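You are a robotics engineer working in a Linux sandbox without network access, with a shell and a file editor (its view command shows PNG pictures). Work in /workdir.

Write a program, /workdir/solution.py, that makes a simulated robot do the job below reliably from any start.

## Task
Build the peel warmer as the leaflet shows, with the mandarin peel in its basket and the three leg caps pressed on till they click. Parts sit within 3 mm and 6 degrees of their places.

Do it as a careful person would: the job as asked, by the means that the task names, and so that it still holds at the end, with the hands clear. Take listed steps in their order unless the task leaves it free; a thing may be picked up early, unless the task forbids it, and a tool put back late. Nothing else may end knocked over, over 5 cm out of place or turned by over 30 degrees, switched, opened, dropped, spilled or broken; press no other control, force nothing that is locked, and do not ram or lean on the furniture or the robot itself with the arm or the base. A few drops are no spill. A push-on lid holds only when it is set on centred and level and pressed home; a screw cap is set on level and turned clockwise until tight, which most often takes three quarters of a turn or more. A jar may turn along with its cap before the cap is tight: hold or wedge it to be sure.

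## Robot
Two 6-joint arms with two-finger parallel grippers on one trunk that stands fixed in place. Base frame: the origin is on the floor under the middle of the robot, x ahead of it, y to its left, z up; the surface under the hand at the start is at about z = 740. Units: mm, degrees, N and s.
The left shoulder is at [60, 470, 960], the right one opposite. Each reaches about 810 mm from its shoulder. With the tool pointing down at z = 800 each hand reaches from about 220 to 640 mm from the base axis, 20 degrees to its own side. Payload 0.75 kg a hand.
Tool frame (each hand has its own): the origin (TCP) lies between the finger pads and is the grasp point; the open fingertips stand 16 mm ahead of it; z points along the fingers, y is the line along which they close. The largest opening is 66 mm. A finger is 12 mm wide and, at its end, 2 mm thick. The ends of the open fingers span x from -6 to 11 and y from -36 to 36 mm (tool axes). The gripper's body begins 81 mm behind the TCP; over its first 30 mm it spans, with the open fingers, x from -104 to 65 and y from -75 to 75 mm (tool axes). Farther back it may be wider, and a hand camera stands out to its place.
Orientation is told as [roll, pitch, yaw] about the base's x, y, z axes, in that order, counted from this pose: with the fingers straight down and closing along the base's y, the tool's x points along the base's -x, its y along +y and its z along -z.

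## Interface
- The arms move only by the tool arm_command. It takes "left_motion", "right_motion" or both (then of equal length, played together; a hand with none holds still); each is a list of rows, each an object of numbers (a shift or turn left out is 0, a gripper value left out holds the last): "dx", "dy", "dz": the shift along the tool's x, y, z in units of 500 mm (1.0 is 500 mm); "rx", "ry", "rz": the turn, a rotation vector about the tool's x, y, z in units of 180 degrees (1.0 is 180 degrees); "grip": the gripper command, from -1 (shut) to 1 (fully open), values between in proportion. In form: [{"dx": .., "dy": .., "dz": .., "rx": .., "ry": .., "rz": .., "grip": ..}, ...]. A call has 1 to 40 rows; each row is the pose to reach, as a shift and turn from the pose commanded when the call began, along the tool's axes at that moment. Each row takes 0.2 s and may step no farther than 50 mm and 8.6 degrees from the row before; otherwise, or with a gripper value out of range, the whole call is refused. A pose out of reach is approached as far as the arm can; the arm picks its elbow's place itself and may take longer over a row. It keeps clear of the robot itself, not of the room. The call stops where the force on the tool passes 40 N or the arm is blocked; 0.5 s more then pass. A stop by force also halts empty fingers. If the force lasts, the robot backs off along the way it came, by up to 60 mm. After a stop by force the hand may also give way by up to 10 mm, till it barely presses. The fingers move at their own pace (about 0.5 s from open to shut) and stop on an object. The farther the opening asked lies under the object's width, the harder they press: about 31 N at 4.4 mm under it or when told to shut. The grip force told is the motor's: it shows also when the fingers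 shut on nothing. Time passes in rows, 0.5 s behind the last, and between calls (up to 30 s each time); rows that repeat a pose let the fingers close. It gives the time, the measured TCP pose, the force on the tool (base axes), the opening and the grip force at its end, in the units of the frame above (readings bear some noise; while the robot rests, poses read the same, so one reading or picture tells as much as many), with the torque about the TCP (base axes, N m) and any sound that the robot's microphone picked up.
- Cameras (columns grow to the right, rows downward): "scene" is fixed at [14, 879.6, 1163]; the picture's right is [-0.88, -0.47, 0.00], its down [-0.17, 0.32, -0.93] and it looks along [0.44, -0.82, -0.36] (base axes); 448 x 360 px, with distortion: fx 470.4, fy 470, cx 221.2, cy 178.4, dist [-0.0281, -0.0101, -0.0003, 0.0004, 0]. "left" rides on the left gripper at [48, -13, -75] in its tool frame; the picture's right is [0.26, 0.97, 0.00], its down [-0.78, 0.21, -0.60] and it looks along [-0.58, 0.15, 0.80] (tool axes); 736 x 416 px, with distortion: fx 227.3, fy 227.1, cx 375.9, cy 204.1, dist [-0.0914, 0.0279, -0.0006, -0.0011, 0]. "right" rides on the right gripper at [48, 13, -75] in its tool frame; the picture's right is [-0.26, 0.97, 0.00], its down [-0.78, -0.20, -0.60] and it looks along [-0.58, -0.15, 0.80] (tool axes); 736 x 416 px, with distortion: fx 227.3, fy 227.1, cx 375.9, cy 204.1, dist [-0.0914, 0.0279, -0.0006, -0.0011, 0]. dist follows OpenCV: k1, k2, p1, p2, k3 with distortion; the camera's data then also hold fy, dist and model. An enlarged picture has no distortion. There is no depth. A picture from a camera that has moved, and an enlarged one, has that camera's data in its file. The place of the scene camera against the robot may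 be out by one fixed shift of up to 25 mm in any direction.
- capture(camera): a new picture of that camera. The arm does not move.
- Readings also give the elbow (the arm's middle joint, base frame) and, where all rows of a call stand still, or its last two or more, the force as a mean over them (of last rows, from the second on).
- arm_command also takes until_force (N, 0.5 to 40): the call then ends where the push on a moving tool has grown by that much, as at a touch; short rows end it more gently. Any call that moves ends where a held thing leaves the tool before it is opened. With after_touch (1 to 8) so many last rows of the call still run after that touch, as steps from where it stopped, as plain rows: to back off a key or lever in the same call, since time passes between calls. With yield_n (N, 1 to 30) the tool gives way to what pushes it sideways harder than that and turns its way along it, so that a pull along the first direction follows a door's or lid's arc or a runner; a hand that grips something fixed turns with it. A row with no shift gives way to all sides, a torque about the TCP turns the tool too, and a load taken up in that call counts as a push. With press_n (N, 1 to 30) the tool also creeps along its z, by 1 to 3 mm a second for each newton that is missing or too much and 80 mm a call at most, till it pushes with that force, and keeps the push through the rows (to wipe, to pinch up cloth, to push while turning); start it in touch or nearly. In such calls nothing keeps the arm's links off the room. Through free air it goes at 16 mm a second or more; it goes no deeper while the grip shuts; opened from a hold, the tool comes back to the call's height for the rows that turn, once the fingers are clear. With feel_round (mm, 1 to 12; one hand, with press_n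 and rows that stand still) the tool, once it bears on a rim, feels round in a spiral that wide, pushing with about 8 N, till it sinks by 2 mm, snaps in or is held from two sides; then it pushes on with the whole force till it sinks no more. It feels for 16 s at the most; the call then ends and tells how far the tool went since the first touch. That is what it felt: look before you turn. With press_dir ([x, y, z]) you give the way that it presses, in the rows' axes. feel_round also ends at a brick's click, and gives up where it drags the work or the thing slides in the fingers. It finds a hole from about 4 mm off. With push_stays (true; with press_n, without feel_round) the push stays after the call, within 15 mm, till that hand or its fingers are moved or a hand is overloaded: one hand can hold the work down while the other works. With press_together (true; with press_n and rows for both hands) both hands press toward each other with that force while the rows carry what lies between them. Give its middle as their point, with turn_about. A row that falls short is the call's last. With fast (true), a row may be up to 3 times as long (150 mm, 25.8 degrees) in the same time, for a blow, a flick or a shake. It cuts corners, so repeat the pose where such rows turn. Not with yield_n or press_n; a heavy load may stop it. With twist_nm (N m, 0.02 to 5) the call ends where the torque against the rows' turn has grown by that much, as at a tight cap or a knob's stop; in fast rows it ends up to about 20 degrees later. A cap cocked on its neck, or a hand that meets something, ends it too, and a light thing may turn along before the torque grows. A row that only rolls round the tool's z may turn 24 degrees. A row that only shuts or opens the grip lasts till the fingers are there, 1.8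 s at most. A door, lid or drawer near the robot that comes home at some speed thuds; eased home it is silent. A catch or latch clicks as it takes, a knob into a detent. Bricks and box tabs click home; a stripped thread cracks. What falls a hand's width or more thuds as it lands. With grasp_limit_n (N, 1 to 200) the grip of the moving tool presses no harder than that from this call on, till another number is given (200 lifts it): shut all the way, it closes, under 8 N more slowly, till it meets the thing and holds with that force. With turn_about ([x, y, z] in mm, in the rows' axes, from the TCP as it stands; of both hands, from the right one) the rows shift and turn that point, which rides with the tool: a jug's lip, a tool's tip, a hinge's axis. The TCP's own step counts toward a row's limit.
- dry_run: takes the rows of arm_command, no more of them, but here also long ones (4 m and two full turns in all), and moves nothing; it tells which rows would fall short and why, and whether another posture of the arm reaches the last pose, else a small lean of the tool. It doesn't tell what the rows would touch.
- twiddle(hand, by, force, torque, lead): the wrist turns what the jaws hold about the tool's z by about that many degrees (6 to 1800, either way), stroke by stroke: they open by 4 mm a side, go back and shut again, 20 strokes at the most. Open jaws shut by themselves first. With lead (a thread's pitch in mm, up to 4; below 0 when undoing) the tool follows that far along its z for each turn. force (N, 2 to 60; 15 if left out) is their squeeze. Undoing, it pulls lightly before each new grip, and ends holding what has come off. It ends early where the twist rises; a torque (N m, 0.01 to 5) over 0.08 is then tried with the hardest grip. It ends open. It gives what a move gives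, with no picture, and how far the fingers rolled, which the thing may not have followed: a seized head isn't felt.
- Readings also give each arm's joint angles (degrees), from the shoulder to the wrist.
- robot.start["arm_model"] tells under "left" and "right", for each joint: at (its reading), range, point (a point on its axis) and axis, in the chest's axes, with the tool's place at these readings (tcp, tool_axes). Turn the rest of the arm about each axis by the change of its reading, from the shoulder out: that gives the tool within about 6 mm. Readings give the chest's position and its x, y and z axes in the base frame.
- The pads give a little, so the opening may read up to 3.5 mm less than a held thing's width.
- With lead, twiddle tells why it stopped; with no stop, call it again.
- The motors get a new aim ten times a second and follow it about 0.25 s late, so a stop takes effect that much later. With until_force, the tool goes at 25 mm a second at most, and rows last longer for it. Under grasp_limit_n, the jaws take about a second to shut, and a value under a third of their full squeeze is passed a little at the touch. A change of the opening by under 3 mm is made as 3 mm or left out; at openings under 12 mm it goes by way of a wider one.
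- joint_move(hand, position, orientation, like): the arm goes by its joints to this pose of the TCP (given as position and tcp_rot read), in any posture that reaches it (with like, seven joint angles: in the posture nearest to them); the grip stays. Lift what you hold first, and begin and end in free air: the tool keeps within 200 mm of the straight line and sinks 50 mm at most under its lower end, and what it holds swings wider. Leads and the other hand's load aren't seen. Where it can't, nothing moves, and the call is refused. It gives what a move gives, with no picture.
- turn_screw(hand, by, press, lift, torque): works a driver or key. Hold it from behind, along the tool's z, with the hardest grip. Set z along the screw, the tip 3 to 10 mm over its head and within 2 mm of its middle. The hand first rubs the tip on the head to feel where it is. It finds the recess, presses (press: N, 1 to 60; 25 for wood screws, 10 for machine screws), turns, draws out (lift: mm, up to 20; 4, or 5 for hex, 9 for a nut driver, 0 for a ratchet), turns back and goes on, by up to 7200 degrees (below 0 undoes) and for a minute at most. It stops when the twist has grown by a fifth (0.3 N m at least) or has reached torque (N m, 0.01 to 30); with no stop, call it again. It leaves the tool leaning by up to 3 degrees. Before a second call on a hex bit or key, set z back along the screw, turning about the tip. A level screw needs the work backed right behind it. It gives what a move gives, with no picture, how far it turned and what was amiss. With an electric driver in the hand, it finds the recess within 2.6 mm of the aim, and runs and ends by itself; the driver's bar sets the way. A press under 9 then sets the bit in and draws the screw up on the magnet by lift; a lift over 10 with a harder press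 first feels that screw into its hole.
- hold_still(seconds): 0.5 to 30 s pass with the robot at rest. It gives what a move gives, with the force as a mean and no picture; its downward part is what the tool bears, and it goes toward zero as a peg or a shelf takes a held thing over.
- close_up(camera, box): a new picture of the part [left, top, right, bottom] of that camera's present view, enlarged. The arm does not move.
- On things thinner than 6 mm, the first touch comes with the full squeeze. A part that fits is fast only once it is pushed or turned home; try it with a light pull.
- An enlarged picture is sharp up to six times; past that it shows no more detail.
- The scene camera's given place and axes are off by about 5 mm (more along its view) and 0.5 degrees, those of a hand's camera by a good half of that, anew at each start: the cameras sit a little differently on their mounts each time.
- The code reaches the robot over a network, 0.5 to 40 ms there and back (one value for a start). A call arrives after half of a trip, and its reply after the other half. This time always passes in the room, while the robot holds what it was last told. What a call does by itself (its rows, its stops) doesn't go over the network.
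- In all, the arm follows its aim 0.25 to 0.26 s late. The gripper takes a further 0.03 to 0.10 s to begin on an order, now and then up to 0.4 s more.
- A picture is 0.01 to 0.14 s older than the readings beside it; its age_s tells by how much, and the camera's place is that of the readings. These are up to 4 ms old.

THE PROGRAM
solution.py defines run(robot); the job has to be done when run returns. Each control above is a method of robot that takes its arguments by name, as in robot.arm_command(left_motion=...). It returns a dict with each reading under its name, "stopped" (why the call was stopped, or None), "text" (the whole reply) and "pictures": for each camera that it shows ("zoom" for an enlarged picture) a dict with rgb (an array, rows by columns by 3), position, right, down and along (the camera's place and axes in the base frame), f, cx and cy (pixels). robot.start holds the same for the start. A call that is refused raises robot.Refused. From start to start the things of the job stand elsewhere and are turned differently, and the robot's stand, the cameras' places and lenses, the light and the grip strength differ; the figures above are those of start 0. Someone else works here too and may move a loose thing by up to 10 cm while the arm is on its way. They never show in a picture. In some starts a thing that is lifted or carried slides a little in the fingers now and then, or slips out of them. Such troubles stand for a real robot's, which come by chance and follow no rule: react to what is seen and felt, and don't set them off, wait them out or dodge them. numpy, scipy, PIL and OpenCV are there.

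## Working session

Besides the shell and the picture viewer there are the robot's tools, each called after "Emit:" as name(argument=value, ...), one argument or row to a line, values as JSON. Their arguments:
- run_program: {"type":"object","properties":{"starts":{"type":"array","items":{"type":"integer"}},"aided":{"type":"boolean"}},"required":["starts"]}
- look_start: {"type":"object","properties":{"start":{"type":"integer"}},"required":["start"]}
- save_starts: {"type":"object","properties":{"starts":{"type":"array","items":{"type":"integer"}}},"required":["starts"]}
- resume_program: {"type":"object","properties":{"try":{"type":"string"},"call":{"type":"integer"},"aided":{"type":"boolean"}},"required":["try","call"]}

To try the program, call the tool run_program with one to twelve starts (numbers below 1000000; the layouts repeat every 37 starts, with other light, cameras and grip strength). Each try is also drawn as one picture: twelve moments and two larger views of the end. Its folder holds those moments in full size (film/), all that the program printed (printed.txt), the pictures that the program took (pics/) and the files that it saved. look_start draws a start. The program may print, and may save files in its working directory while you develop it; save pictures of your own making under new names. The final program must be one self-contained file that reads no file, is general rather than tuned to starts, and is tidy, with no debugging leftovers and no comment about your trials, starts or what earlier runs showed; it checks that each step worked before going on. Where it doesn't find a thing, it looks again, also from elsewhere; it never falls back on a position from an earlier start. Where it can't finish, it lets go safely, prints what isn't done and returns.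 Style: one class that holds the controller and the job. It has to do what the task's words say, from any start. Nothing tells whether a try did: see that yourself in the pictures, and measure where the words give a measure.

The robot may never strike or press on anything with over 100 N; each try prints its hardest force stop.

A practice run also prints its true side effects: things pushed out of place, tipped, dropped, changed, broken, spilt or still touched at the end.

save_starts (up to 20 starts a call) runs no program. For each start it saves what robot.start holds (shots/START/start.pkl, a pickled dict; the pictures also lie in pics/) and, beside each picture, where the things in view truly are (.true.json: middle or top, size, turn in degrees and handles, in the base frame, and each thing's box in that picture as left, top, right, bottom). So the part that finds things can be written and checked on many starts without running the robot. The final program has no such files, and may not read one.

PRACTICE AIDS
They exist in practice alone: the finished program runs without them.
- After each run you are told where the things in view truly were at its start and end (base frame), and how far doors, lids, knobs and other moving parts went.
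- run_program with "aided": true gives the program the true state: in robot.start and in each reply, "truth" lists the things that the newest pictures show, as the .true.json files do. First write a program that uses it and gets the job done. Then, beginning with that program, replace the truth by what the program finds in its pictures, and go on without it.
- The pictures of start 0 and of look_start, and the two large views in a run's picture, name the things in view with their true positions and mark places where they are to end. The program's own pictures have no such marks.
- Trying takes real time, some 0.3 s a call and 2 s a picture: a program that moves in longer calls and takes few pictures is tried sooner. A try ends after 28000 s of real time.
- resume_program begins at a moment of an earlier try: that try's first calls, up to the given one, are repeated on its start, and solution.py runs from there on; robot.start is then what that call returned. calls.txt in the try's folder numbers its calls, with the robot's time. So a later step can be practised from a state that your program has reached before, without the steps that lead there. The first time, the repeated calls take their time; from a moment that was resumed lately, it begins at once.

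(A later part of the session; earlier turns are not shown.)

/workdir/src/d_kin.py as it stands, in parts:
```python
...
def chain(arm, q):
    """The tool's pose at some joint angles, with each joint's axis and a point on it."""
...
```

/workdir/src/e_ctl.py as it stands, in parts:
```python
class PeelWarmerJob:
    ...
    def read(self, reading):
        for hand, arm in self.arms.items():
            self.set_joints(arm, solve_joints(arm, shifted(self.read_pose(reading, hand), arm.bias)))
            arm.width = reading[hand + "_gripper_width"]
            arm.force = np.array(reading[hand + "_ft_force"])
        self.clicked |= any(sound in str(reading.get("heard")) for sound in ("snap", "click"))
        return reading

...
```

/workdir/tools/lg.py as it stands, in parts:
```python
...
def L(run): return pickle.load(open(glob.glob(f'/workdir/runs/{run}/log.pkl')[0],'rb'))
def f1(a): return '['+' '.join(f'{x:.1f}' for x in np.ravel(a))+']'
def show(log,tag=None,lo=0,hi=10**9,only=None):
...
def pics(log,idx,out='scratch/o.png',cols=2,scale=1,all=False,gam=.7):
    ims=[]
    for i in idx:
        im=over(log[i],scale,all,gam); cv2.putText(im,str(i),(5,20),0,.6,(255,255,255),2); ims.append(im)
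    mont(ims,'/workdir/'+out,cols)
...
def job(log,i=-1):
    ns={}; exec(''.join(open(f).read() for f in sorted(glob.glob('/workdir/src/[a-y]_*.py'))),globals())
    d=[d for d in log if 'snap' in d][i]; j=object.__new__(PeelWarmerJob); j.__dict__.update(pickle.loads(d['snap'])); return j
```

Emit:
run_program(
  starts=[7,23,0,4,6,8,10,11,12,13,14,15],
)

```text
start 7: the program ran to its end; ended at 920 s after 689 calls; force stops 5, the hardest at 59 N; side effects: none; picture: runs/028_start7/film.png
truly, at the start (base frame, mm): peel warmer base middle [448.0, 71.0, 755.0], turned 3.0 degrees; tealight holder middle [355.0, 208.0, 754.0], turned -123.0 degrees; tealight middle [303.0, 282.0, 756.0], turned -57.0 degrees; glass chimney middle [280.0, 418.0, 772.0], turned -29.0 degrees; brass leg middle [415.0, 215.0, 807.0], turned -90.0 degrees; brass leg middle [480.0, 215.0, 807.0], turned -90.0 degrees; brass leg middle [545.0, 215.0, 807.0], turned -90.0 degrees; pot ring middle [489.0, 375.0, 759.0], turned -90.0 degrees; copper pot middle [517.0, -97.0, 776.0], turned -91.0 degrees; steeping basket middle [518.0, -305.0, 772.0], turned -65.0 degrees; mandarin peel middle [368.0, -255.0, 758.0], turned 8.0 degrees; copper lid middle [413.0, -168.0, 764.0], turned -91.0 degrees; leg cap middle [329.0, -387.0, 749.0], turned -177.0 degrees; leg cap middle [389.0, -334.0, 757.0], turned 29.0 degrees; leg cap middle [276.0, -66.0, 749.0], turned -106.0 degrees; peel warmer parts board middle [441.0, -188.0, 744.0], turned -91.0 degrees
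truly, at the end (base frame, mm): peel warmer base middle [448.0, 71.0, 755.0], turned 3.0 degrees; tealight holder middle [448.0, 71.0, 758.0], turned -174.0 degrees; tealight middle [448.0, 72.0, 767.0], turned 120.0 degrees; glass chimney middle [449.0, 71.0, 778.0], turned 104.0 degrees; brass leg middle [503.0, 42.0, 812.0], turned -132.0 degrees; brass leg middle [396.0, 37.0, 812.0], turned -116.0 degrees; brass leg middle [445.0, 133.0, 812.0], turned -103.0 degrees; pot ring middle [456.0, 67.0, 856.0], turned -118.0 degrees; copper pot middle [519.0, -96.0, 776.0], turned -91.0 degrees; steeping basket middle [519.0, -304.0, 772.0], turned -66.0 degrees; mandarin peel middle [369.0, -254.0, 758.0], turned 8.0 degrees; copper lid middle [415.0, -167.0, 764.0], turned -91.0 degrees; leg cap middle [329.0, -387.0, 749.0], turned -177.0 degrees; leg cap middle [389.0, -332.0, 757.0], turned 29.0 degrees; leg cap middle [331.0, -160.0, 757.0], turned -110.0 degrees; peel warmer parts board middle [435.0, 330.0, 753.0], turned -90.0 degrees
leg cap: not seated yet
leg cap: the fingers did not close on it
leg cap: the fingers did not close on it
leg cap: the fingers did not close on it
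leg cap: the fingers did not close on it
leg cap: the fingers did not close on it
leg cap: the fingers did not close on it
right hand: stopped in row 5 (right hand): the force on the tool passed its limit at 44 N (the readings are from after the stop); the commanded pose is now the measured one
right hand: stopped in row 1 (right hand): the force on the tool passed its limit at 59 N (the readings are from after the stop); the commanded pose is now the measured one
leg cap: stopped in row 8 (right hand): the force on the tool passed its limit at 40 N (the readings are from after the stop); the commanded pose is now the measured one
leg cap: stopped in row 4 (right hand): the force on the tool passed its limit at 48 N (the readings are from after the stop); the commanded pose is now the measured one
Giving up: the leg cap could not be fitted
right hand: stopped in row 3 (right hand): the force on the tool passed its limit at 40 N (the readings are from after the stop); the commanded pose is now the measured one
Not fitted: leg cap, leg cap, leg cap, copper pot, steeping basket, mandarin peel, copper lid
cpu 80

start 23: the program ran to its end; ended at 972 s after 912 calls; force stops 0; side effects: none; picture: runs/028_start23/film.png
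truly, at the start (base frame, mm): peel warmer base middle [588.0, -37.0, 755.0], turned -97.0 degrees; tealight holder middle [452.0, 110.0, 754.0], turned -72.0 degrees; tealight middle [396.0, 208.0, 756.0], turned -20.0 degrees; glass chimney middle [404.0, 323.0, 774.0], turned -117.0 degrees; brass leg middle [515.0, 115.0, 807.0], turned -90.0 degrees; brass leg middle [580.0, 115.0, 807.0], turned -90.0 degrees; brass leg middle [645.0, 115.0, 807.0], turned -90.0 degrees; pot ring middle [589.0, 275.0, 759.0], turned -90.0 degrees; copper pot middle [610.0, -208.0, 776.0], turned -90.0 degrees; steeping basket middle [611.0, -315.0, 772.0], turned 0.0 degrees; mandarin peel middle [528.0, -186.0, 758.0], turned -88.0 degrees; copper lid middle [383.0, -256.0, 763.0], turned -8.0 degrees; leg cap middle [510.0, -368.0, 757.0], turned 117.0 degrees; leg cap middle [410.0, -128.0, 749.0], turned 4.0 degrees; leg cap middle [467.0, -454.0, 757.0], turned -99.0 degrees; peel warmer parts board middle [535.0, -300.0, 744.0], turned -90.0 degrees
truly, at the end (base frame, mm): peel warmer base middle [588.0, -37.0, 755.0], turned -97.0 degrees; tealight holder middle [588.0, -36.0, 758.0], turned -102.0 degrees; tealight middle [588.0, -36.0, 767.0], turned -111.0 degrees; glass chimney middle [588.0, -36.0, 778.0], turned -50.0 degrees; brass leg middle [650.0, -44.0, 811.0], turned -78.0 degrees; brass leg middle [551.0, -87.0, 812.0], turned -155.0 degrees; brass leg middle [563.0, 20.0, 811.0], turned -94.0 degrees; pot ring middle [582.0, -44.0, 856.0], turned 144.0 degrees; copper pot middle [587.0, -36.0, 850.0], turned -21.0 degrees; steeping basket middle [587.0, -37.0, 867.0], turned 103.0 degrees; mandarin peel middle [580.0, -42.0, 855.0], turned -164.0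 degrees; copper lid middle [587.0, -38.0, 898.0], turned -101.0 degrees; leg cap middle [550.0, -87.0, 869.0], turned -178.0 degrees; leg cap middle [650.0, -44.0, 869.0], turned 39.0 degrees; leg cap middle [563.0, 20.0, 869.0], turned -153.0 degrees; peel warmer parts board middle [535.0, -300.0, 744.0], turned -90.0 degrees
The peel warmer is built.
cpu 78

start 0: the program ran to its end; ended at 999 s after 920 calls; force stops 0; side effects: none; picture: runs/028_start0/film.png
truly, at the start (base frame, mm): peel warmer base middle [476.0, 67.0, 755.0], turned -89.0 degrees; tealight holder middle [297.0, 232.0, 754.0], turned 115.0 degrees; tealight middle [298.0, 316.0, 756.0], turned 105.0 degrees; glass chimney middle [344.0, 449.0, 774.0], turned 126.0 degrees; brass leg middle [415.0, 215.0, 807.0], turned -90.0 degrees; brass leg middle [480.0, 215.0, 807.0], turned -90.0 degrees; brass leg middle [545.0, 215.0, 807.0], turned -90.0 degrees; pot ring middle [489.0, 375.0, 759.0], turned -90.0 degrees; copper pot middle [510.0, -108.0, 776.0], turned -90.0 degrees; steeping basket middle [565.0, -232.0, 772.0], turned 107.0 degrees; mandarin peel middle [404.0, -107.0, 758.0], turned 103.0 degrees; copper lid middle [447.0, -229.0, 764.0], turned -87.0 degrees; leg cap middle [361.0, -260.0, 757.0], turned 146.0 degrees; leg cap middle [440.0, -305.0, 757.0], turned 78.0 degrees; leg cap middle [317.0, -156.0, 757.0], turned -54.0 degrees; peel warmer parts board middle [435.0, -200.0, 744.0], turned -90.0 degrees
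truly, at the end (base frame, mm): peel warmer base middle [476.0, 67.0, 755.0], turned -89.0 degrees; tealight holder middle [476.0, 67.0, 758.0], turned 32.0 degrees; tealight middle [475.0, 67.0, 767.0], turned 154.0 degrees; glass chimney middle [475.0, 67.0, 778.0], turned -5.0 degrees; brass leg middle [538.0, 68.0, 811.0], turned -120.0 degrees; brass leg middle [446.0, 12.0, 812.0], turned -101.0 degrees; brass leg middle [444.0, 120.0, 811.0], turned -113.0 degrees; pot ring middle [472.0, 59.0, 856.0], turned 151.0 degrees; copper pot middle [476.0, 66.0, 850.0], turned 3.0 degrees; steeping basket middle [476.0, 67.0, 866.0], turned 61.0 degrees; copper lid middle [476.0, 66.0, 897.0], turned -159.0 degrees; leg cap middle [444.0, 120.0, 869.0], turned -104.0 degrees; leg cap middle [446.0, 12.0, 869.0], turned 30.0 degrees; leg cap middle [538.0, 68.0, 869.0], turned -4.0 degrees; peel warmer parts board middle [435.0, 330.0, 753.0], turned -90.0 degrees; peel warmer parts board middle [435.0, -200.0, 744.0], turned -90.0 degrees
The peel warmer is built.
cpu 91

start 4: the program ran to its end; ended at 924 s after 837 calls; force stops 0; side effects: none; picture: runs/028_start4/film.png
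truly, at the start (base frame, mm): peel warmer base middle [535.0, 15.0, 755.0], turned -90.0 degrees; tealight holder middle [332.0, 160.0, 752.0], turned 123.0 degrees; tealight middle [394.0, 410.0, 756.0], turned -6.0 degrees; glass chimney middle [410.0, 258.0, 774.0], turned 87.0 degrees; brass leg middle [465.0, 177.0, 807.0], turned -87.0 degrees; brass leg middle [530.0, 181.0, 807.0], turned -87.0 degrees; brass leg middle [595.0, 184.0, 807.0], turned -87.0 degrees; pot ring middle [531.0, 341.0, 759.0], turned -87.0 degrees; copper pot middle [578.0, -224.0, 776.0], turned 88.0 degrees; steeping basket middle [557.0, -366.0, 772.0], turned 77.0 degrees; mandarin peel middle [383.0, -394.0, 758.0], turned 147.0 degrees; copper lid middle [367.0, -126.0, 764.0], turned -78.0 degrees; leg cap middle [446.0, -88.0, 749.0], turned -90.0 degrees; leg cap middle [433.0, -334.0, 757.0], turned -52.0 degrees; leg cap middle [362.0, -204.0, 757.0], turned 68.0 degrees; peel warmer parts board middle [476.0, -270.0, 744.0], turned -93.0 degrees
truly, at the end (base frame, mm): peel warmer base middle [535.0, 15.0, 755.0], turned -90.0 degrees; tealight holder middle [535.0, 16.0, 758.0], turned -94.0 degrees; tealight middle [535.0, 15.0, 767.0], turned 39.0 degrees; glass chimney middle [534.0, 15.0, 778.0], turned 159.0 degrees; brass leg middle [597.0, 15.0, 812.0], turned 164.0 degrees; brass leg middle [504.0, -39.0, 811.0], turned -166.0 degrees; brass leg middle [504.0, 69.0, 811.0], turned -102.0 degrees; pot ring middle [530.0, 7.0, 856.0], turned 150.0 degrees; copper pot middle [533.0, 15.0, 850.0], turned -175.0 degrees; steeping basket middle [534.0, 15.0, 867.0], turned -179.0 degrees; copper lid middle [534.0, 15.0, 898.0], turned -78.0 degrees; leg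 cap middle [504.0, -39.0, 869.0], turned -29.0 degrees; leg cap middle [504.0, 69.0, 869.0], turned 55.0 degrees; leg cap middle [597.0, 16.0, 869.0], turned -5.0 degrees; peel warmer parts board middle [480.0, 293.0, 753.0], turned -87.0 degrees; peel warmer parts board middle [476.0, -270.0, 744.0], turned -93.0 degrees
The peel warmer is built.
cpu 79

start 6: the program ran to its end; ended at 1056 s after 995 calls; force stops 0; side effects: none; picture: runs/028_start6/film.png
truly, at the start (base frame, mm): peel warmer base middle [436.0, 24.0, 755.0], turned 92.0 degrees; tealight holder middle [357.0, 160.0, 754.0], turned -63.0 degrees; tealight middle [286.0, 154.0, 755.0], turned -88.0 degrees; glass chimney middle [304.0, 255.0, 774.0], turned 80.0 degrees; brass leg middle [415.0, 165.0, 807.0], turned -90.0 degrees; brass leg middle [480.0, 165.0, 807.0], turned -90.0 degrees; brass leg middle [545.0, 165.0, 807.0], turned -90.0 degrees; pot ring middle [489.0, 325.0, 759.0], turned -90.0 degrees; copper pot middle [510.0, -158.0, 776.0], turned -90.0 degrees; steeping basket middle [599.0, -292.0, 769.0], turned 153.0 degrees; mandarin peel middle [308.0, -102.0, 758.0], turned 55.0 degrees; copper lid middle [398.0, -123.0, 764.0], turned 166.0 degrees; leg cap middle [427.0, -342.0, 757.0], turned -60.0 degrees; leg cap middle [367.0, -317.0, 757.0], turned -171.0 degrees; leg cap middle [438.0, -256.0, 757.0], turned 69.0 degrees; peel warmer parts board middle [435.0, 280.0, 753.0], turned -90.0 degrees
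truly, at the end (base frame, mm): peel warmer base middle [436.0, 24.0, 755.0], turned 92.0 degrees; tealight holder middle [435.0, 24.0, 758.0], turned -157.0 degrees; tealight middle [435.0, 25.0, 767.0], turned 82.0 degrees; glass chimney middle [436.0, 25.0, 778.0], turned -28.0 degrees; brass leg middle [468.0, -29.0, 811.0], turned 175.0 degrees; brass leg middle [465.0, 78.0, 812.0], turned -98.0 degrees; brass leg middle [374.0, 22.0, 811.0], turned -109.0 degrees; pot ring middle [440.0, 15.0, 856.0], turned -148.0 degrees; copper pot middle [435.0, 23.0, 850.0], turned -112.0 degrees; steeping basket middle [434.0, 23.0, 866.0], turned -178.0 degrees; copper lid middle [435.0, 23.0, 897.0], turned 84.0 degrees; leg cap middle [468.0, -29.0, 869.0], turned -82.0 degrees; leg cap middle [465.0, 78.0, 869.0], turned 131.0 degrees; leg cap middle [374.0, 22.0, 869.0], turned 95.0 degrees; peel warmer parts board middle [435.0, 280.0, 753.0], turned -90.0 degrees; peel warmer parts board middle [435.0, -250.0, 744.0], turned -90.0 degrees
The peel warmer is built.
cpu 102

start 8: the program ran to its end; ended at 1129 s after 995 calls; force stops 0; side effects: none; picture: runs/028_start8/film.png
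truly, at the start (base frame, mm): peel warmer base middle [410.0, -40.0, 755.0], turned -95.0 degrees; tealight holder middle [283.0, 110.0, 754.0], turned -88.0 degrees; tealight middle [286.0, 183.0, 756.0], turned 90.0 degrees; glass chimney middle [307.0, 366.0, 774.0], turned 20.0 degrees; brass leg middle [367.0, 113.0, 807.0], turned -88.0 degrees; brass leg middle [432.0, 116.0, 807.0], turned -88.0 degrees; brass leg middle [497.0, 118.0, 807.0], turned -88.0 degrees; pot ring middle [436.0, 276.0, 759.0], turned -88.0 degrees; copper pot middle [460.0, -208.0, 776.0], turned -90.0 degrees; steeping basket middle [541.0, -332.0, 771.0], turned 119.0 degrees; mandarin peel middle [279.0, -405.0, 758.0], turned 28.0 degrees; copper lid middle [292.0, -268.0, 764.0], turned -99.0 degrees; leg cap middle [432.0, -353.0, 757.0], turned -24.0 degrees; leg cap middle [273.0, -465.0, 751.0], turned -118.0 degrees; leg cap middle [334.0, -382.0, 757.0], turned -29.0 degrees; peel warmer parts board middle [385.0, -300.0, 744.0], turned -90.0 degrees
truly, at the end (base frame, mm): peel warmer base middle [410.0, -40.0, 755.0], turned -95.0 degrees; tealight holder middle [410.0, -41.0, 758.0], turned -102.0 degrees; tealight middle [410.0, -41.0, 767.0], turned 16.0 degrees; glass chimney middle [410.0, -40.0, 778.0], turned 65.0 degrees; brass leg middle [472.0, -46.0, 811.0], turned -90.0 degrees; brass leg middle [375.0, -91.0, 811.0], turned 176.0 degrees; brass leg middle [384.0, 16.0, 811.0], turned -87.0 degrees; pot ring middle [405.0, -48.0, 856.0], turned 145.0 degrees; copper pot middle [410.0, -41.0, 850.0], turned -83.0 degrees; steeping basket middle [410.0, -41.0, 866.0], turned 173.0 degrees; copper lid middle [409.0, -41.0, 897.0], turned -163.0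 degrees; leg cap middle [375.0, -91.0, 869.0], turned 55.0 degrees; leg cap middle [472.0, -46.0, 869.0], turned 42.0 degrees; leg cap middle [384.0, 16.0, 869.0], turned 136.0 degrees; peel warmer parts board middle [385.0, -300.0, 744.0], turned -90.0 degrees; peel warmer parts board middle [395.0, 218.0, 753.0], turned -84.0 degrees
leg cap: it is not where it was
leg cap: it is not where it was
leg cap: it is not where it was
leg cap: it is not where it was
leg cap: it is not where it was
leg cap: it is not where it was
leg cap: it is not to be seen
The peel warmer is built.
cpu 137

start 10: the program ran to its end; ended at 986 s after 900 calls; force stops 0; side effects: none; picture: runs/028_start10/film.png
truly, at the start (base frame, mm): peel warmer base middle [499.0, 71.0, 755.0], turned -90.0 degrees; tealight holder middle [351.0, 179.0, 754.0], turned 90.0 degrees; tealight middle [381.0, 486.0, 756.0], turned 91.0 degrees; glass chimney middle [308.0, 437.0, 774.0], turned -149.0 degrees; brass leg middle [401.0, 214.0, 807.0], turned -89.0 degrees; brass leg middle [466.0, 215.0, 807.0], turned -89.0 degrees; brass leg middle [531.0, 216.0, 807.0], turned -89.0 degrees; pot ring middle [472.0, 375.0, 759.0], turned -89.0 degrees; copper pot middle [508.0, -109.0, 776.0], turned -89.0 degrees; steeping basket middle [592.0, -221.0, 770.0], turned -76.0 degrees; mandarin peel middle [397.0, -327.0, 758.0], turned -9.0 degrees; copper lid middle [296.0, -261.0, 764.0], turned -8.0 degrees; leg cap middle [297.0, -111.0, 757.0], turned 0.0 degrees; leg cap middle [365.0, -182.0, 757.0], turned -132.0 degrees; leg cap middle [372.0, -253.0, 757.0], turned 157.0 degrees; peel warmer parts board middle [419.0, 329.0, 753.0], turned -89.0 degrees
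truly, at the end (base frame, mm): peel warmer base middle [499.0, 71.0, 755.0], turned -90.0 degrees; tealight holder middle [500.0, 71.0, 758.0], turned 7.0 degrees; tealight middle [500.0, 71.0, 767.0], turned -26.0 degrees; glass chimney middle [499.0, 71.0, 778.0], turned 68.0 degrees; brass leg middle [561.0, 72.0, 811.0], turned 174.0 degrees; brass leg middle [469.0, 17.0, 812.0], turned -110.0 degrees; brass leg middle [468.0, 125.0, 812.0], turned -99.0 degrees; pot ring middle [494.0, 62.0, 856.0], turned 150.0 degrees; copper pot middle [499.0, 71.0, 850.0], turned -124.0 degrees; steeping basket middle [499.0, 70.0, 867.0], turned -89.0 degrees; copper lid middle [499.0, 70.0, 898.0], turned 89.0 degrees; leg cap middle [561.0, 72.0, 869.0], turned 48.0 degrees; leg cap middle [468.0, 125.0, 869.0], turned -37.0 degrees; leg cap middle [468.0, 16.0, 869.0], turned 110.0 degrees; peel warmer parts board middle [418.0, 330.0, 753.0], turned -89.0 degrees; peel warmer parts board middle [435.0, -203.0, 744.0], turned -89.0 degrees
The peel warmer is built.
cpu 77

start 11: the program ran to its end; ended at 1024 s after 937 calls; force stops 0; side effects: none; picture: runs/028_start11/film.png
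truly, at the start (base frame, mm): peel warmer base middle [497.0, 17.0, 755.0], turned -97.0 degrees; tealight holder middle [317.0, 141.0, 754.0], turned 91.0 degrees; tealight middle [334.0, 295.0, 756.0], turned 26.0 degrees; glass chimney middle [355.0, 402.0, 774.0], turned 38.0 degrees; brass leg middle [412.0, 170.0, 807.0], turned -87.0 degrees; brass leg middle [477.0, 174.0, 807.0], turned -87.0 degrees; brass leg middle [542.0, 177.0, 807.0], turned -87.0 degrees; pot ring middle [478.0, 334.0, 759.0], turned -87.0 degrees; copper pot middle [516.0, -155.0, 776.0], turned -89.0 degrees; steeping basket middle [579.0, -273.0, 772.0], turned 176.0 degrees; mandarin peel middle [373.0, -337.0, 758.0], turned -157.0 degrees; copper lid middle [414.0, -228.0, 764.0], turned -89.0 degrees; leg cap middle [388.0, -123.0, 757.0], turned 168.0 degrees; leg cap middle [450.0, -309.0, 757.0], turned 155.0 degrees; leg cap middle [344.0, -99.0, 757.0], turned 83.0 degrees; peel warmer parts board middle [442.0, -248.0, 744.0], turned -89.0 degrees
truly, at the end (base frame, mm): peel warmer base middle [497.0, 17.0, 755.0], turned -97.0 degrees; tealight holder middle [497.0, 16.0, 758.0], turned 4.0 degrees; tealight middle [497.0, 17.0, 767.0], turned -60.0 degrees; glass chimney middle [498.0, 17.0, 778.0], turned 72.0 degrees; brass leg middle [559.0, 10.0, 811.0], turned 147.0 degrees; brass leg middle [460.0, -33.0, 811.0], turned -78.0 degrees; brass leg middle [473.0, 74.0, 811.0], turned -87.0 degrees; pot ring middle [492.0, 10.0, 856.0], turned 143.0 degrees; copper pot middle [496.0, 17.0, 850.0], turned -158.0 degrees; steeping basket middle [497.0, 17.0, 866.0], turned 121.0 degrees; copper lid middle [498.0, 17.0, 897.0], turned -144.0 degrees; leg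 cap middle [473.0, 74.0, 869.0], turned 149.0 degrees; leg cap middle [460.0, -33.0, 869.0], turned 87.0 degrees; leg cap middle [559.0, 10.0, 869.0], turned 65.0 degrees; peel warmer parts board middle [443.0, 275.0, 753.0], turned -82.0 degrees; peel warmer parts board middle [442.0, -248.0, 744.0], turned -89.0 degrees
copper lid: it is not where it was
The peel warmer is built.
cpu 89

start 12: the program ran to its end; ended at 950 s after 884 calls; force stops 0; side effects: none; picture: runs/028_start12/film.png
truly, at the start (base frame, mm): peel warmer base middle [482.0, 60.0, 755.0], turned -92.0 degrees; tealight holder middle [339.0, 169.0, 752.0], turned 43.0 degrees; tealight middle [284.0, 457.0, 754.0], turned 172.0 degrees; glass chimney middle [325.0, 324.0, 774.0], turned 113.0 degrees; brass leg middle [415.0, 215.0, 807.0], turned -90.0 degrees; brass leg middle [480.0, 215.0, 807.0], turned -90.0 degrees; brass leg middle [545.0, 215.0, 807.0], turned -90.0 degrees; pot ring middle [489.0, 375.0, 759.0], turned -90.0 degrees; copper pot middle [513.0, -111.0, 776.0], turned -91.0 degrees; steeping basket middle [562.0, -244.0, 772.0], turned -177.0 degrees; copper lid middle [408.0, -181.0, 764.0], turned -91.0 degrees; leg cap middle [409.0, -104.0, 757.0], turned -13.0 degrees; leg cap middle [363.0, -243.0, 757.0], turned -163.0 degrees; leg cap middle [310.0, -275.0, 757.0], turned -28.0 degrees; peel warmer parts board middle [435.0, 330.0, 753.0], turned -90.0 degrees; peel warmer parts board middle [435.0, -201.0, 744.0], turned -91.0 degrees
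truly, at the end (base frame, mm): peel warmer base middle [482.0, 60.0, 755.0], turned -92.0 degrees; tealight holder middle [482.0, 60.0, 758.0], turned 95.0 degrees; tealight middle [482.0, 60.0, 767.0], turned 35.0 degrees; glass chimney middle [483.0, 60.0, 778.0], turned -9.0 degrees; brass leg middle [544.0, 57.0, 811.0], turned 174.0 degrees; brass leg middle [449.0, 7.0, 811.0], turned -103.0 degrees; brass leg middle [454.0, 115.0, 811.0], turned -104.0 degrees; pot ring middle [477.0, 52.0, 856.0], turned 148.0 degrees; copper pot middle [483.0, 59.0, 850.0], turned -8.0 degrees; steeping basket middle [483.0, 59.0, 866.0], turned -73.0 degrees; copper lid middle [483.0, 59.0, 897.0], turned 2.0 degrees; leg cap middle [449.0, 7.0, 869.0], turned 33.0 degrees; leg cap middle [454.0, 115.0, 869.0], turned -82.0 degrees; leg cap middle [544.0, 57.0, 869.0], turned 97.0 degrees; peel warmer parts board middle [435.0, 330.0, 753.0], turned -90.0 degrees; peel warmer parts board middle [435.0, -201.0, 744.0], turned -91.0 degrees
leg cap: it is not where it was
The peel warmer is built.
cpu 84

start 13: the program ran to its end; ended at 1003 s after 940 calls; force stops 0; side effects: none; picture: runs/028_start13/film.png
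truly, at the start (base frame, mm): peel warmer base middle [511.0, -29.0, 755.0], turned -88.0 degrees; tealight holder middle [381.0, 273.0, 754.0], turned 27.0 degrees; tealight middle [497.0, 392.0, 756.0], turned 87.0 degrees; glass chimney middle [394.0, 372.0, 774.0], turned 67.0 degrees; brass leg middle [452.0, 130.0, 807.0], turned -94.0 degrees; brass leg middle [517.0, 125.0, 807.0], turned -94.0 degrees; brass leg middle [581.0, 121.0, 807.0], turned -94.0 degrees; pot ring middle [536.0, 285.0, 759.0], turned -94.0 degrees; copper pot middle [578.0, -219.0, 776.0], turned 8.0 degrees; steeping basket middle [556.0, -394.0, 772.0], turned 5.0 degrees; mandarin peel middle [431.0, -163.0, 758.0], turned -77.0 degrees; copper lid middle [345.0, -172.0, 764.0], turned 101.0 degrees; leg cap middle [353.0, -429.0, 757.0], turned 10.0 degrees; leg cap middle [530.0, -307.0, 757.0], turned -39.0 degrees; leg cap middle [384.0, -244.0, 757.0], turned 138.0 degrees; peel warmer parts board middle [479.0, 243.0, 753.0], turned -94.0 degrees
truly, at the end (base frame, mm): peel warmer base middle [511.0, -29.0, 755.0], turned -88.0 degrees; tealight holder middle [511.0, -28.0, 758.0], turned -68.0 degrees; tealight middle [510.0, -28.0, 767.0], turned 149.0 degrees; glass chimney middle [510.0, -29.0, 778.0], turned 105.0 degrees; brass leg middle [573.0, -27.0, 811.0], turned -125.0 degrees; brass leg middle [481.0, -83.0, 811.0], turned -59.0 degrees; brass leg middle [478.0, 24.0, 811.0], turned -111.0 degrees; pot ring middle [506.0, -37.0, 856.0], turned 151.0 degrees; copper pot middle [510.0, -29.0, 850.0], turned 14.0 degrees; steeping basket middle [510.0, -29.0, 866.0], turned 113.0 degrees; copper lid middle [511.0, -29.0, 897.0], turned 173.0 degrees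; leg cap middle [573.0, -27.0, 869.0], turned -61.0 degrees; leg cap middle [481.0, -83.0, 869.0], turned -110.0 degrees; leg cap middle [478.0, 24.0, 869.0], turned 56.0 degrees; peel warmer parts board middle [485.0, -300.0, 744.0], turned -90.0 degrees; peel warmer parts board middle [482.0, 241.0, 753.0], turned -94.0 degrees
The peel warmer is built.
cpu 86

start 14: the program ran to its end; ended at 1017 s after 949 calls; force stops 0; side effects: none; picture: runs/028_start14/film.png
truly, at the start (base frame, mm): peel warmer base middle [509.0, 15.0, 755.0], turned -87.0 degrees; tealight holder middle [329.0, 139.0, 751.0], turned 29.0 degrees; tealight middle [335.0, 236.0, 755.0], turned 48.0 degrees; glass chimney middle [414.0, 428.0, 774.0], turned -115.0 degrees; brass leg middle [465.0, 165.0, 807.0], turned -90.0 degrees; brass leg middle [530.0, 165.0, 807.0], turned -90.0 degrees; brass leg middle [595.0, 165.0, 807.0], turned -90.0 degrees; pot ring middle [539.0, 325.0, 759.0], turned -90.0 degrees; copper pot middle [562.0, -157.0, 776.0], turned -92.0 degrees; steeping basket middle [601.0, -274.0, 772.0], turned 95.0 degrees; mandarin peel middle [439.0, -116.0, 758.0], turned -19.0 degrees; copper lid middle [439.0, -195.0, 764.0], turned 83.0 degrees; leg cap middle [370.0, -217.0, 757.0], turned 168.0 degrees; leg cap middle [415.0, -381.0, 757.0], turned 128.0 degrees; leg cap middle [399.0, -323.0, 757.0], turned 37.0 degrees; peel warmer parts board middle [484.0, -247.0, 744.0], turned -92.0 degrees
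truly, at the end (base frame, mm): peel warmer base middle [509.0, 16.0, 755.0], turned -86.0 degrees; tealight holder middle [509.0, 15.0, 758.0], turned 152.0 degrees; tealight middle [509.0, 16.0, 767.0], turned 171.0 degrees; glass chimney middle [508.0, 16.0, 778.0], turned -87.0 degrees; brass leg middle [571.0, 20.0, 811.0], turned 154.0 degrees; brass leg middle [481.0, -40.0, 812.0], turned -125.0 degrees; brass leg middle [474.0, 68.0, 812.0], turned -97.0 degrees; pot ring middle [505.0, 8.0, 856.0], turned 153.0 degrees; copper pot middle [509.0, 17.0, 850.0], turned -111.0 degrees; steeping basket middle [508.0, 16.0, 867.0], turned -153.0 degrees; mandarin peel middle [507.0, 14.0, 855.0], turned -86.0 degrees; copper lid middle [508.0, 15.0, 898.0], turned 14.0 degrees; leg cap middle [571.0, 20.0, 869.0], turned -92.0 degrees; leg cap middle [481.0, -40.0, 869.0], turned 68.0 degrees; leg cap middle [474.0, 68.0, 869.0], turned -21.0 degrees; peel warmer parts board middle [485.0, 280.0, 753.0], turned -90.0 degrees
leg cap: not seated yet
The peel warmer is built.
cpu 85

start 15: the program ran to its end; ended at 1115 s after 1041 calls; force stops 0; side effects: none; picture: runs/028_start15/film.png
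truly, at the start (base frame, mm): peel warmer base middle [485.0, 13.0, 755.0], turned -94.0 degrees; tealight holder middle [313.0, 142.0, 754.0], turned 26.0 degrees; tealight middle [284.0, 421.0, 754.0], turned -147.0 degrees; glass chimney middle [356.0, 318.0, 774.0], turned 104.0 degrees; brass leg middle [415.0, 165.0, 807.0], turned -90.0 degrees; brass leg middle [480.0, 165.0, 807.0], turned -90.0 degrees; brass leg middle [545.0, 165.0, 807.0], turned -90.0 degrees; pot ring middle [489.0, 325.0, 759.0], turned -90.0 degrees; copper pot middle [506.0, -202.0, 776.0], turned -95.0 degrees; steeping basket middle [522.0, -380.0, 772.0], turned -123.0 degrees; mandarin peel middle [391.0, -364.0, 758.0], turned 73.0 degrees; copper lid middle [397.0, -264.0, 764.0], turned -95.0 degrees; leg cap middle [310.0, -240.0, 757.0], turned -152.0 degrees; leg cap middle [435.0, -147.0, 757.0], turned -38.0 degrees; leg cap middle [316.0, -301.0, 757.0], turned 51.0 degrees; peel warmer parts board middle [423.0, -287.0, 744.0], turned -95.0 degrees
truly, at the end (base frame, mm): peel warmer base middle [485.0, 13.0, 755.0], turned -94.0 degrees; tealight holder middle [485.0, 12.0, 758.0], turned -72.0 degrees; tealight middle [486.0, 12.0, 767.0], turned 31.0 degrees; glass chimney middle [485.0, 12.0, 778.0], turned -9.0 degrees; brass leg middle [547.0, 8.0, 812.0], turned 175.0 degrees; brass leg middle [450.0, -38.0, 812.0], turned 162.0 degrees; brass leg middle [458.0, 69.0, 811.0], turned -105.0 degrees; pot ring middle [480.0, 5.0, 856.0], turned 145.0 degrees; copper pot middle [484.0, 13.0, 850.0], turned -3.0 degrees; steeping basket middle [484.0, 13.0, 867.0], turned 40.0 degrees; copper lid middle [485.0, 13.0, 898.0], turned -146.0 degrees; leg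 cap middle [547.0, 8.0, 869.0], turned -61.0 degrees; leg cap middle [450.0, -38.0, 869.0], turned 77.0 degrees; leg cap middle [458.0, 69.0, 869.0], turned -5.0 degrees; peel warmer parts board middle [423.0, -287.0, 744.0], turned -95.0 degrees; peel warmer parts board middle [435.0, 280.0, 753.0], turned -90.0 degrees
leg: not seated yet
copper pot: stopped in row 6 (right hand): the held thing left the tool; the commanded pose is now the measured one
The peel warmer is built.
cpu 92
```

```bash
cd /workdir; cat > scratch/s1.py <<'E'
exec(open('/workdir/tools/lg.py').read())
log=L('028_start7')
i0=[i for i,d in enumerate(log) if d['tag'].startswith('cap')][0]
for i,d in enumerate(log):
    if i>=i0 and ('track' in d or 'rec' in d or d.get('stopped') or (d['stack'][-1:]==['grip_at'] ) or 'let_go' in d['stack']) and i<i0+75: show(log,None,i,i)
print('...')
show(log,None,len(log)-14)
idx=[i for i,d in enumerate(log) if i>=i0 and ('track' in d or 'rec' in d)]
pics(log,idx[4:8]+idx[-2:],cols=3,scale=.7)
E
python3 scratch/s1.py
```

```text
488 0 close inspect rec cap [280.4 -63.8 756.8] tilt116 f0.59
489 547 arm_c pick/grip_at at[261.5 -87.6 882.6] w32.0 F[0.1 0.6 1.7]
491 0 close pick/grip_at/track cap True [281.2 -63.0 757.4] ax[-51.5 -1.7] f0.65 n165
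493 0 close pick/grip_at/track cap True [280.9 -63.1 757.9] ax[-51.5 -1.4] f0.64 n172
498 558 arm_c pick/grip_at at[275.7 -62.9 755.0] w16.9 F[-0.1 -1.1 1.7]
500 0 close pick/track cap True [282.5 -59.6 795.3] ax[-51.6 -2.4] f0.65 n129 grip[-6.5 -0.0 9.4] gax[56.5 -0.8 9.4]
513 575 arm_c put_down/let_go at[331.2 -157.5 761.2] w16.9 F[0.1 1.4 7.2]
514 576 arm_c put_down/let_go at[331.2 -157.7 761.0] w25.0 F[0.3 0.2 2.4]
515 577 arm_c put_down/let_go/steer miss[-1.4 -0.8 -3.4] tz765.9 F[2.1 3.5 -5.5]
516 580 arm_c put_down/let_go/slide at[341.3 -160.5 821.4] w25.0 F[0.5 0.4 -4.7]
520 0 close inspect rec cap [335.9 -160.7 760.9] tilt89 f0.71
521 587 arm_c pick/grip_at at[310.3 -182.8 885.8] w32.0 F[4.4 4.1 -1.6]
523 0 close pick/grip_at/track cap True [335.6 -158.3 761.2] ax[-53.6 20.2] f0.73 n172
525 0 close pick/grip_at/track cap True [335.8 -158.6 761.3] ax[-53.6 20.2] f0.70 n137
536 615 arm_c pick/grip_at at[180.3 68.9 840.5] w0.0 F[0.6 2.9 0.3]
545 0 close inspect rec cap [335.9 -160.8 761.0] tilt89 f0.70
546 644 arm_c pick/grip_at at[310.2 -179.4 887.9] w32.0 F[-3.3 -3.7 -0.7]
548 0 close pick/grip_at/track cap True [335.7 -158.4 761.2] ax[-53.6 20.2] f0.72 n174
550 0 close pick/grip_at/track cap True [335.6 -158.8 761.4] ax[-53.6 20.3] f0.69 n131
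...
675 905 arm_c recover/slide at[150.1 -617.8 1122.2] w19.8 F[4.4 -0.7 -2.5]
676 906 joint recover
677 909 arm_c inspect/travel STOP stopped in row 8 (right hand): the force on the tool passed 
678 910 arm_c recover at[185.7 -576.0 1113.7] w29.6 F[2.6 0.6 1.8]
679 911 arm_c recover/slide at[163.3 -574.4 1126.4] w29.6 F[3.4 0.8 -2.6]
680 912 joint recover
681 914 arm_c inspect/travel STOP stopped in row 4 (right hand): the force on the tool passed 
682 915 arm_c recover at[170.3 -562.2 1122.5] w39.8 F[-3.6 9.3 4.7]
683 916 arm_c recover/slide at[159.5 -560.6 1130.7] w39.8 F[6.7 7.6 -6.1]
684 917 joint recover
685 918 arm_c recover at[159.8 -560.2 1130.4] w49.7 F[-0.3 1.4 0.7]
686 919 arm_c recover/slide at[159.8 -560.2 1130.4] w49.7 F[0.0 2.0 -0.6]
687 919 joint recover
688 920 arm_c  STOP stopped in row 3 (right hand): the force on the tool passed 
```

View /workdir/scratch/o.png

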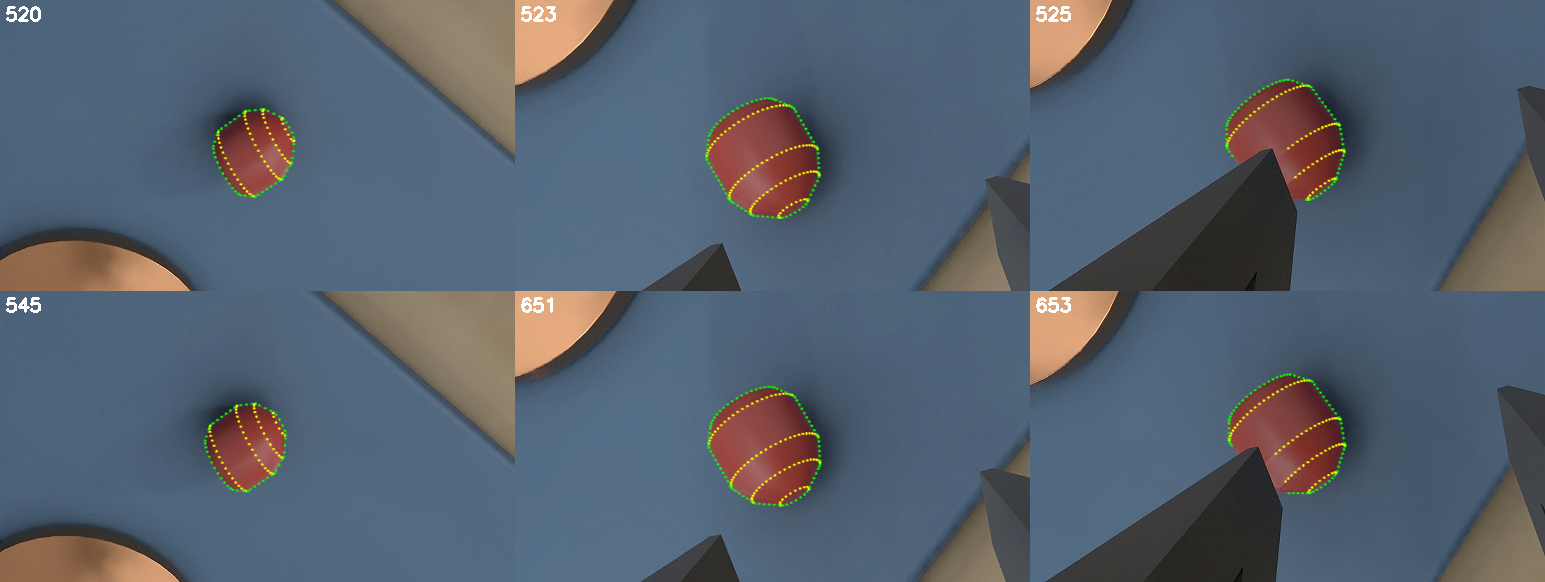

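```bash
cd /workdir; cat > scratch/s1.py <<'E'
exec(open('/workdir/tools/lg.py').read())
log=L('028_start7')
for i in list(range(521,540))+list(range(655,668)):
    d=log[i]
    if 'aim' in d: print(i,d['stack'][-1:],'aim',np.degrees(d['aim']).round(1),'q',np.degrees(d['q']).round(1),'rd',np.round(d[d['h']+'_joint angles']),d['h'][0],f1(d['steer'][0]) if 'steer' in d else '',f1(d[d['h']+'_ft_force']),(d.get('stopped') or '')[:30])
    else: print(i,d['call'])
E
python3 scratch/s1.py
```

```text
521 ['grip_at'] aim [ 49.5  12.9 111.7  -3.   34.5  -0.2] q [ 49.4  14.2 111.9  -2.8  34.6  -0.5] rd [ 49.   3.   0. 123.  -3.  35.  -1.] r  [4.4 4.1 -1.6] 
522 ['travel'] aim [ 76.9  42.6  98.1 -57.   60.  -44.9] q [ 71.5  37.3 101.1 -46.1  55.  -36.4] rd [ 72.  26.   0. 112. -46.  55. -36.] r  [-1.5 -4.8 1.9] 
523 close_up
524 ['slide'] aim [ 73.4  46.4  97.8 -60.9  56.3 -42.9] q [ 67.9  38.  102.7 -45.   49.7 -31.9] rd [ 68.  27.   0. 114. -45.  50. -32.] r  [-1.6 -5.8 2.2] 
525 close_up
526 ['steer'] aim [ 78.9  56.8  92.4 -77.2  62.7 -53. ] q [ 68.   38.1 102.6 -45.3  49.9 -32.5] rd [ 68.  27.   0. 114. -46.  50. -32.] r [-17.5 -17.7 22.4] [-1.1 -2.5 1.7] 
527 ['steer'] aim [ 83.3  68.   87.2 -94.   67.8 -62.3] q [ 68.1  38.2 102.6 -45.7  49.9 -32.2] rd [ 68.  27.   0. 114. -46.  50. -32.] r [-23.0 -15.6 27.3] [-1.8 -3.8 2.3] 
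528 ['steer'] aim [  87.1   79.6   82.  -111.    72.2  -71.7] q [ 68.1  38.2 102.6 -45.7  49.9 -32.2] rd [ 68.  27.   0. 114. -46.  50. -32.] r [-26.2 -14.3 31.0] [-1.2 -3.6 1.9] 
529 ['steer'] aim [  90.7   91.4   76.8 -128.2   76.4  -81.1] q [ 68.6  39.1 100.8 -46.5  52.  -33.7] rd [ 69.  28.   0. 112. -47.  52. -34.] r [-23.0 -8.6 36.4] [-1.1 -4.0 1.3] 
530 ['steer'] aim [  93.7  102.1   73.8 -144.6   78.1  -89.1] q [ 73.2  46.7  81.5 -57.3  70.8 -50.9] rd [ 73.  35.   0.  93. -57.  71. -51.] r [15.3 57.8 95.2] [-1.8 -6.9 2.0] 
531 ['steer'] aim [  92.   102.1   94.4 -147.5   62.4  -79.1] q [ 85.9  50.7  74.6 -71.   54.3 -40.9] rd [ 86.  39.   0.  86. -71.  54. -41.] r [-68.5 213.8 102.1] [-1.1 -6.1 2.0] 
532 ['steer'] aim [  82.5   89.8  129.1 -136.9   65.2  -75.2] q [ 90.5  49.1  79.8 -70.   47.4 -34.7] rd [ 90.  38.   0.  91. -70.  47. -35.] r [-126.6 220.4 80.2] [5.2 6.2 2.6] 
533 ['steer'] aim [  69.5   79.4  159.7 -124.5   72.7  -80.4] q [ 90.5  49.1  79.8 -70.   47.4 -34.7] rd [ 90.  38.   0.  91. -70.  47. -35.] r [-126.8 220.4 80.2] [4.6 6.0 2.2] 
534 ['steer'] aim [  56.6   69.   190.3 -112.2   80.1  -85.2] q [ 90.5  49.1  79.8 -70.   47.4 -34.7] rd [ 90.  38.   0.  91. -70.  47. -35.] r [-127.0 220.4 80.2] [5.2 5.7 2.2] 
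535 ['steer'] aim [ 43.6  58.5 221.  -99.9  87.5 -90.1] q [ 90.5  49.1  79.8 -70.   47.4 -34.7] rd [ 90.  38.   0.  91. -70.  47. -35.] r [-127.1 220.5 80.3] [4.7 4.9 2.6] 
536 ['grip_at'] aim [ 43.6  58.5 221.  -99.9  87.5 -90.1] q [ 92.8  49.1  79.8 -69.4  47.3 -33.8] rd [ 93.  38.   0.  91. -70.  47. -34.] r  [0.6 2.9 0.3] 
537 ['recover'] aim [ 43.6  58.5 221.  -99.9  87.5 -90.1] q [ 92.8  48.9  79.9 -70.1  46.9 -33.5] rd [ 93.  38.   0.  91. -70.  47. -34.] r  [0.8 7.6 2.0] 
538 arm_command
539 arm_command
655 ['steer'] aim [ 83.2  67.2  87.7 -92.9  68.4 -64. ] q [ 68.   38.4 102.3 -45.7  49.5 -31.5] rd [ 68.  27.   0. 114. -46.  50. -31.] r [-21.6 -13.9 26.6] [-1.1 -3.1 2.7] 
656 ['steer'] aim [  87.2   78.6   82.7 -109.7   73.3  -74.2] q [ 68.   38.4 102.3 -45.7  49.5 -31.5] rd [ 68.  27.   0. 114. -46.  50. -31.] r [-24.8 -12.6 30.2] [0.1 -1.6 2.3] 
657 ['steer'] aim [  90.9   90.2   77.6 -126.8   78.   -84.4] q [ 68.5  39.7  99.8 -46.9  52.8 -34.3] rd [ 68.  28.   0. 111. -47.  53. -34.] r [-20.2 -7.1 36.2] [-2.1 -5.4 1.8] 
658 ['steer'] aim [  93.8  100.1   75.7 -142.8   78.7  -91.8] q [ 73.2  46.4  81.9 -57.9  71.1 -50.5] rd [ 73.  35.   0.  93. -58.  71. -50.] r [16.2 55.8 97.3] [-1.4 -6.1 2.2] 
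659 ['steer'] aim [  92.2  100.1   96.2 -145.1   62.4  -82. ] q [ 85.7  51.4  74.3 -72.8  54.7 -40.9] rd [ 86.  40.   0.  86. -73.  55. -41.] r [-63.6 214.7 101.3] [-0.8 -4.7 2.0] 
660 arm_command
661 ['steer'] aim [  83.    87.4  130.9 -132.9   65.3  -77.7] q [ 87.5  50.7  76.6 -72.1  51.  -36.3] rd [ 88.  39.   0.  88. -72.  51. -36.] r [-88.6 219.4 89.6] [3.2 5.9 3.7] 
662 arm_command
663 ['steer'] aim [  72.3   76.1  163.8 -120.2   70.   -79.8] q [ 87.6  50.7  76.7 -72.1  50.9 -36.3] rd [ 88.  39.   0.  88. -72.  51. -36.] r [-90.0 219.8 89.6] [3.2 4.8 3.8] 
664 arm_command
665 ['steer'] aim [  61.6   64.7  196.7 -107.4   74.7  -81.7] q [ 87.7  50.7  76.7 -72.   51.  -36.4] rd [ 88.  39.   0.  88. -72.  51. -36.] r [-90.5 219.8 89.4] [3.3 4.9 3.6] 
666 arm_command
667 ['steer'] aim [ 50.8  53.4 229.7 -94.7  79.4 -83.4] q [ 87.7  50.7  76.6 -72.   51.  -36.4] rd [ 88.  39.   0.  88. -72.  51. -36.] r [-91.0 219.9 89.7] [3.6 4.2 4.2] 
```

```bash
cd /workdir; cat > scratch/s1.py <<'E'
exec(open('/workdir/tools/lg.py').read())
log=L('028_start7'); j=job(log,0); a=j.arms['right']
for i in (521,522,524,528,530,531,533,536):
    T,ax,P=chain(a,log[i]['q']); print(i,'elbow',f1(P[2]),'wrist',f1(P[3]),'tcp',f1(T[:3,3]),'x',f1(T[:3,0]))
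log=L('028_start8')
i0=[i for i,d in enumerate(log) if d['tag'].startswith('cap')][0]
idx=[i for i,d in enumerate(log) if i>=i0 and ('track' in d or 'rec' in d) and 'put_on' not in d['stack']]
for i in idx[:26]: show(log,None,i,i)
pics(log,idx[:3]+idx[12:18],cols=3,scale=.6)
log=L('028_start15')
for i,d in enumerate(log):
    if d['tag'].startswith('leg') and ('rec' in d or 'track' in d and len(d['stack'])==1): show(log,None,i,i)
E
python3 scratch/s1.py
```

```text
521 elbow [108.8 -413.1 1256.5] wrist [266.7 -229.1 1079.9] tcp [314.1 -182.3 891.6] x [-0.6 -0.7 -0.3]
522 elbow [118.9 -294.3 1203.3] wrist [182.2 -105.3 979.1] tcp [291.1 -150.9 818.0] x [0.6 -0.6 0.6]
524 elbow [130.8 -295.4 1200.8] wrist [202.2 -119.3 968.7] tcp [301.5 -161.4 800.5] x [0.5 -0.7 0.5]
528 elbow [130.5 -294.3 1200.1] wrist [201.1 -118.5 967.5] tcp [301.9 -160.5 800.3] x [0.6 -0.7 0.5]
530 elbow [124.5 -257.1 1169.8] wrist [192.8 -31.3 984.4] tcp [341.4 -88.1 863.7] x [0.5 -0.3 0.8]
531 elbow [76.9 -234.0 1153.8] wrist [94.4 10.2 980.5] tcp [251.9 63.9 870.0] x [0.6 -0.3 0.7]
533 elbow [58.0 -238.8 1160.1] wrist [56.0 -5.2 971.8] tcp [193.5 69.6 847.8] x [0.7 -0.2 0.6]
536 elbow [48.9 -239.1 1160.2] wrist [37.7 -5.8 972.0] tcp [171.4 73.8 846.8] x [0.7 -0.2 0.6]
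512 0 close inspect rec cap [274.6 -468.2 752.2] tilt147 f0.44
515 0 close pick/grip_at/track cap False [274.6 -468.2 752.2] ax[1.0 31.4] f0.24 n222
522 0 close inspect rec cap [275.2 -467.9 750.1] tilt146 f0.44
525 0 close pick/grip_at/track cap False [275.2 -467.9 750.1] ax[0.3 32.0] f0.23 n227
532 0 close inspect rec cap [275.3 -468.2 749.6] tilt145 f0.43
535 0 close pick/grip_at/track cap False [275.3 -468.2 749.6] ax[0.5 32.6] f0.25 n222
542 0 close inspect rec cap [275.5 -468.0 749.4] tilt146 f0.46
545 0 close pick/grip_at/track cap False [275.5 -468.0 749.4] ax[-0.2 32.3] f0.28 n232
552 0 close inspect rec cap [275.5 -468.0 749.1] tilt145 f0.45
555 0 close pick/grip_at/track cap False [275.5 -468.0 749.1] ax[0.5 32.6] f0.28 n230
562 0 close inspect rec cap [275.7 -467.8 749.5] tilt146 f0.44
565 0 close pick/grip_at/track cap False [275.7 -467.8 749.5] ax[0.3 32.4] f0.28 n222
572 0 close inspect rec cap [281.5 -459.5 742.6] tilt89 f0.33
575 0 close inspect rec cap [268.9 -468.7 746.3] tilt90 f0.37
578 0 close inspect/find/survey rec cap [272.1 -463.1 743.7] tilt0 f0.36
581 0 close inspect/find/survey rec cap [273.7 -463.5 742.8] tilt0 f0.42
584 0 close inspect rec cap [271.8 -457.1 749.4] tilt90 f0.36
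587 0 close inspect/find/survey rec cap [272.3 -463.5 743.7] tilt0 f0.36
590 0 close inspect/find/survey rec cap [273.4 -463.3 742.9] tilt0 f0.45
593 0 close inspect rec cap [273.4 -463.9 743.0] tilt0 f0.30
600 0 close inspect rec cap [274.5 -461.7 741.4] tilt23 f0.64
604 0 close pick/grip_at/track cap True [272.9 -462.5 742.1] ax[-7.1 -20.4] f0.74 n174
606 0 close pick/grip_at/track cap True [273.0 -462.5 742.5] ax[-7.3 -20.0] f0.67 n181
618 0 close pick/track cap True [275.6 -462.6 779.1] ax[-8.0 -21.3] f0.63 n134 grip[2.6 -0.2 19.0] gax[-21.2 0.4 -53.2]
658 0 close inspect rec cap [334.1 -381.7 748.1] tilt0 f0.80
661 0 close pick/grip_at/track cap True [332.9 -383.0 748.3] ax[-0.3 0.2] f0.83 n164
268 0 close inspect rec leg [420.6 162.3 745.7] tilt0 f0.69
320 0 close track base True [487.1 12.7 740.8] ax[-0.0 -0.4] f0.74 n88
321 0 close track leg True [549.5 7.2 752.5] ax[-0.0 -0.2] f0.70 n108
325 0 close inspect rec leg [485.6 162.3 745.1] tilt0 f0.69
376 0 close track base True [488.2 12.2 740.2] ax[-0.0 -0.3] f0.52 n413
377 0 close track leg True [453.4 -39.1 751.5] ax[0.1 -0.4] f0.71 n109
381 0 close inspect rec leg [552.9 160.5 740.4] tilt0 f0.64
437 0 close track base True [488.6 11.6 740.7] ax[0.1 -0.2] f0.58 n516
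438 0 close track leg True [459.9 69.4 750.4] ax[1.9 -1.6] f0.62 n102
442 0 close inspect rec leg [462.6 66.7 750.9] tilt0 f0.67
443 0 close track base True [488.3 11.7 740.2] ax[-0.0 -0.3] f0.61 n635
```

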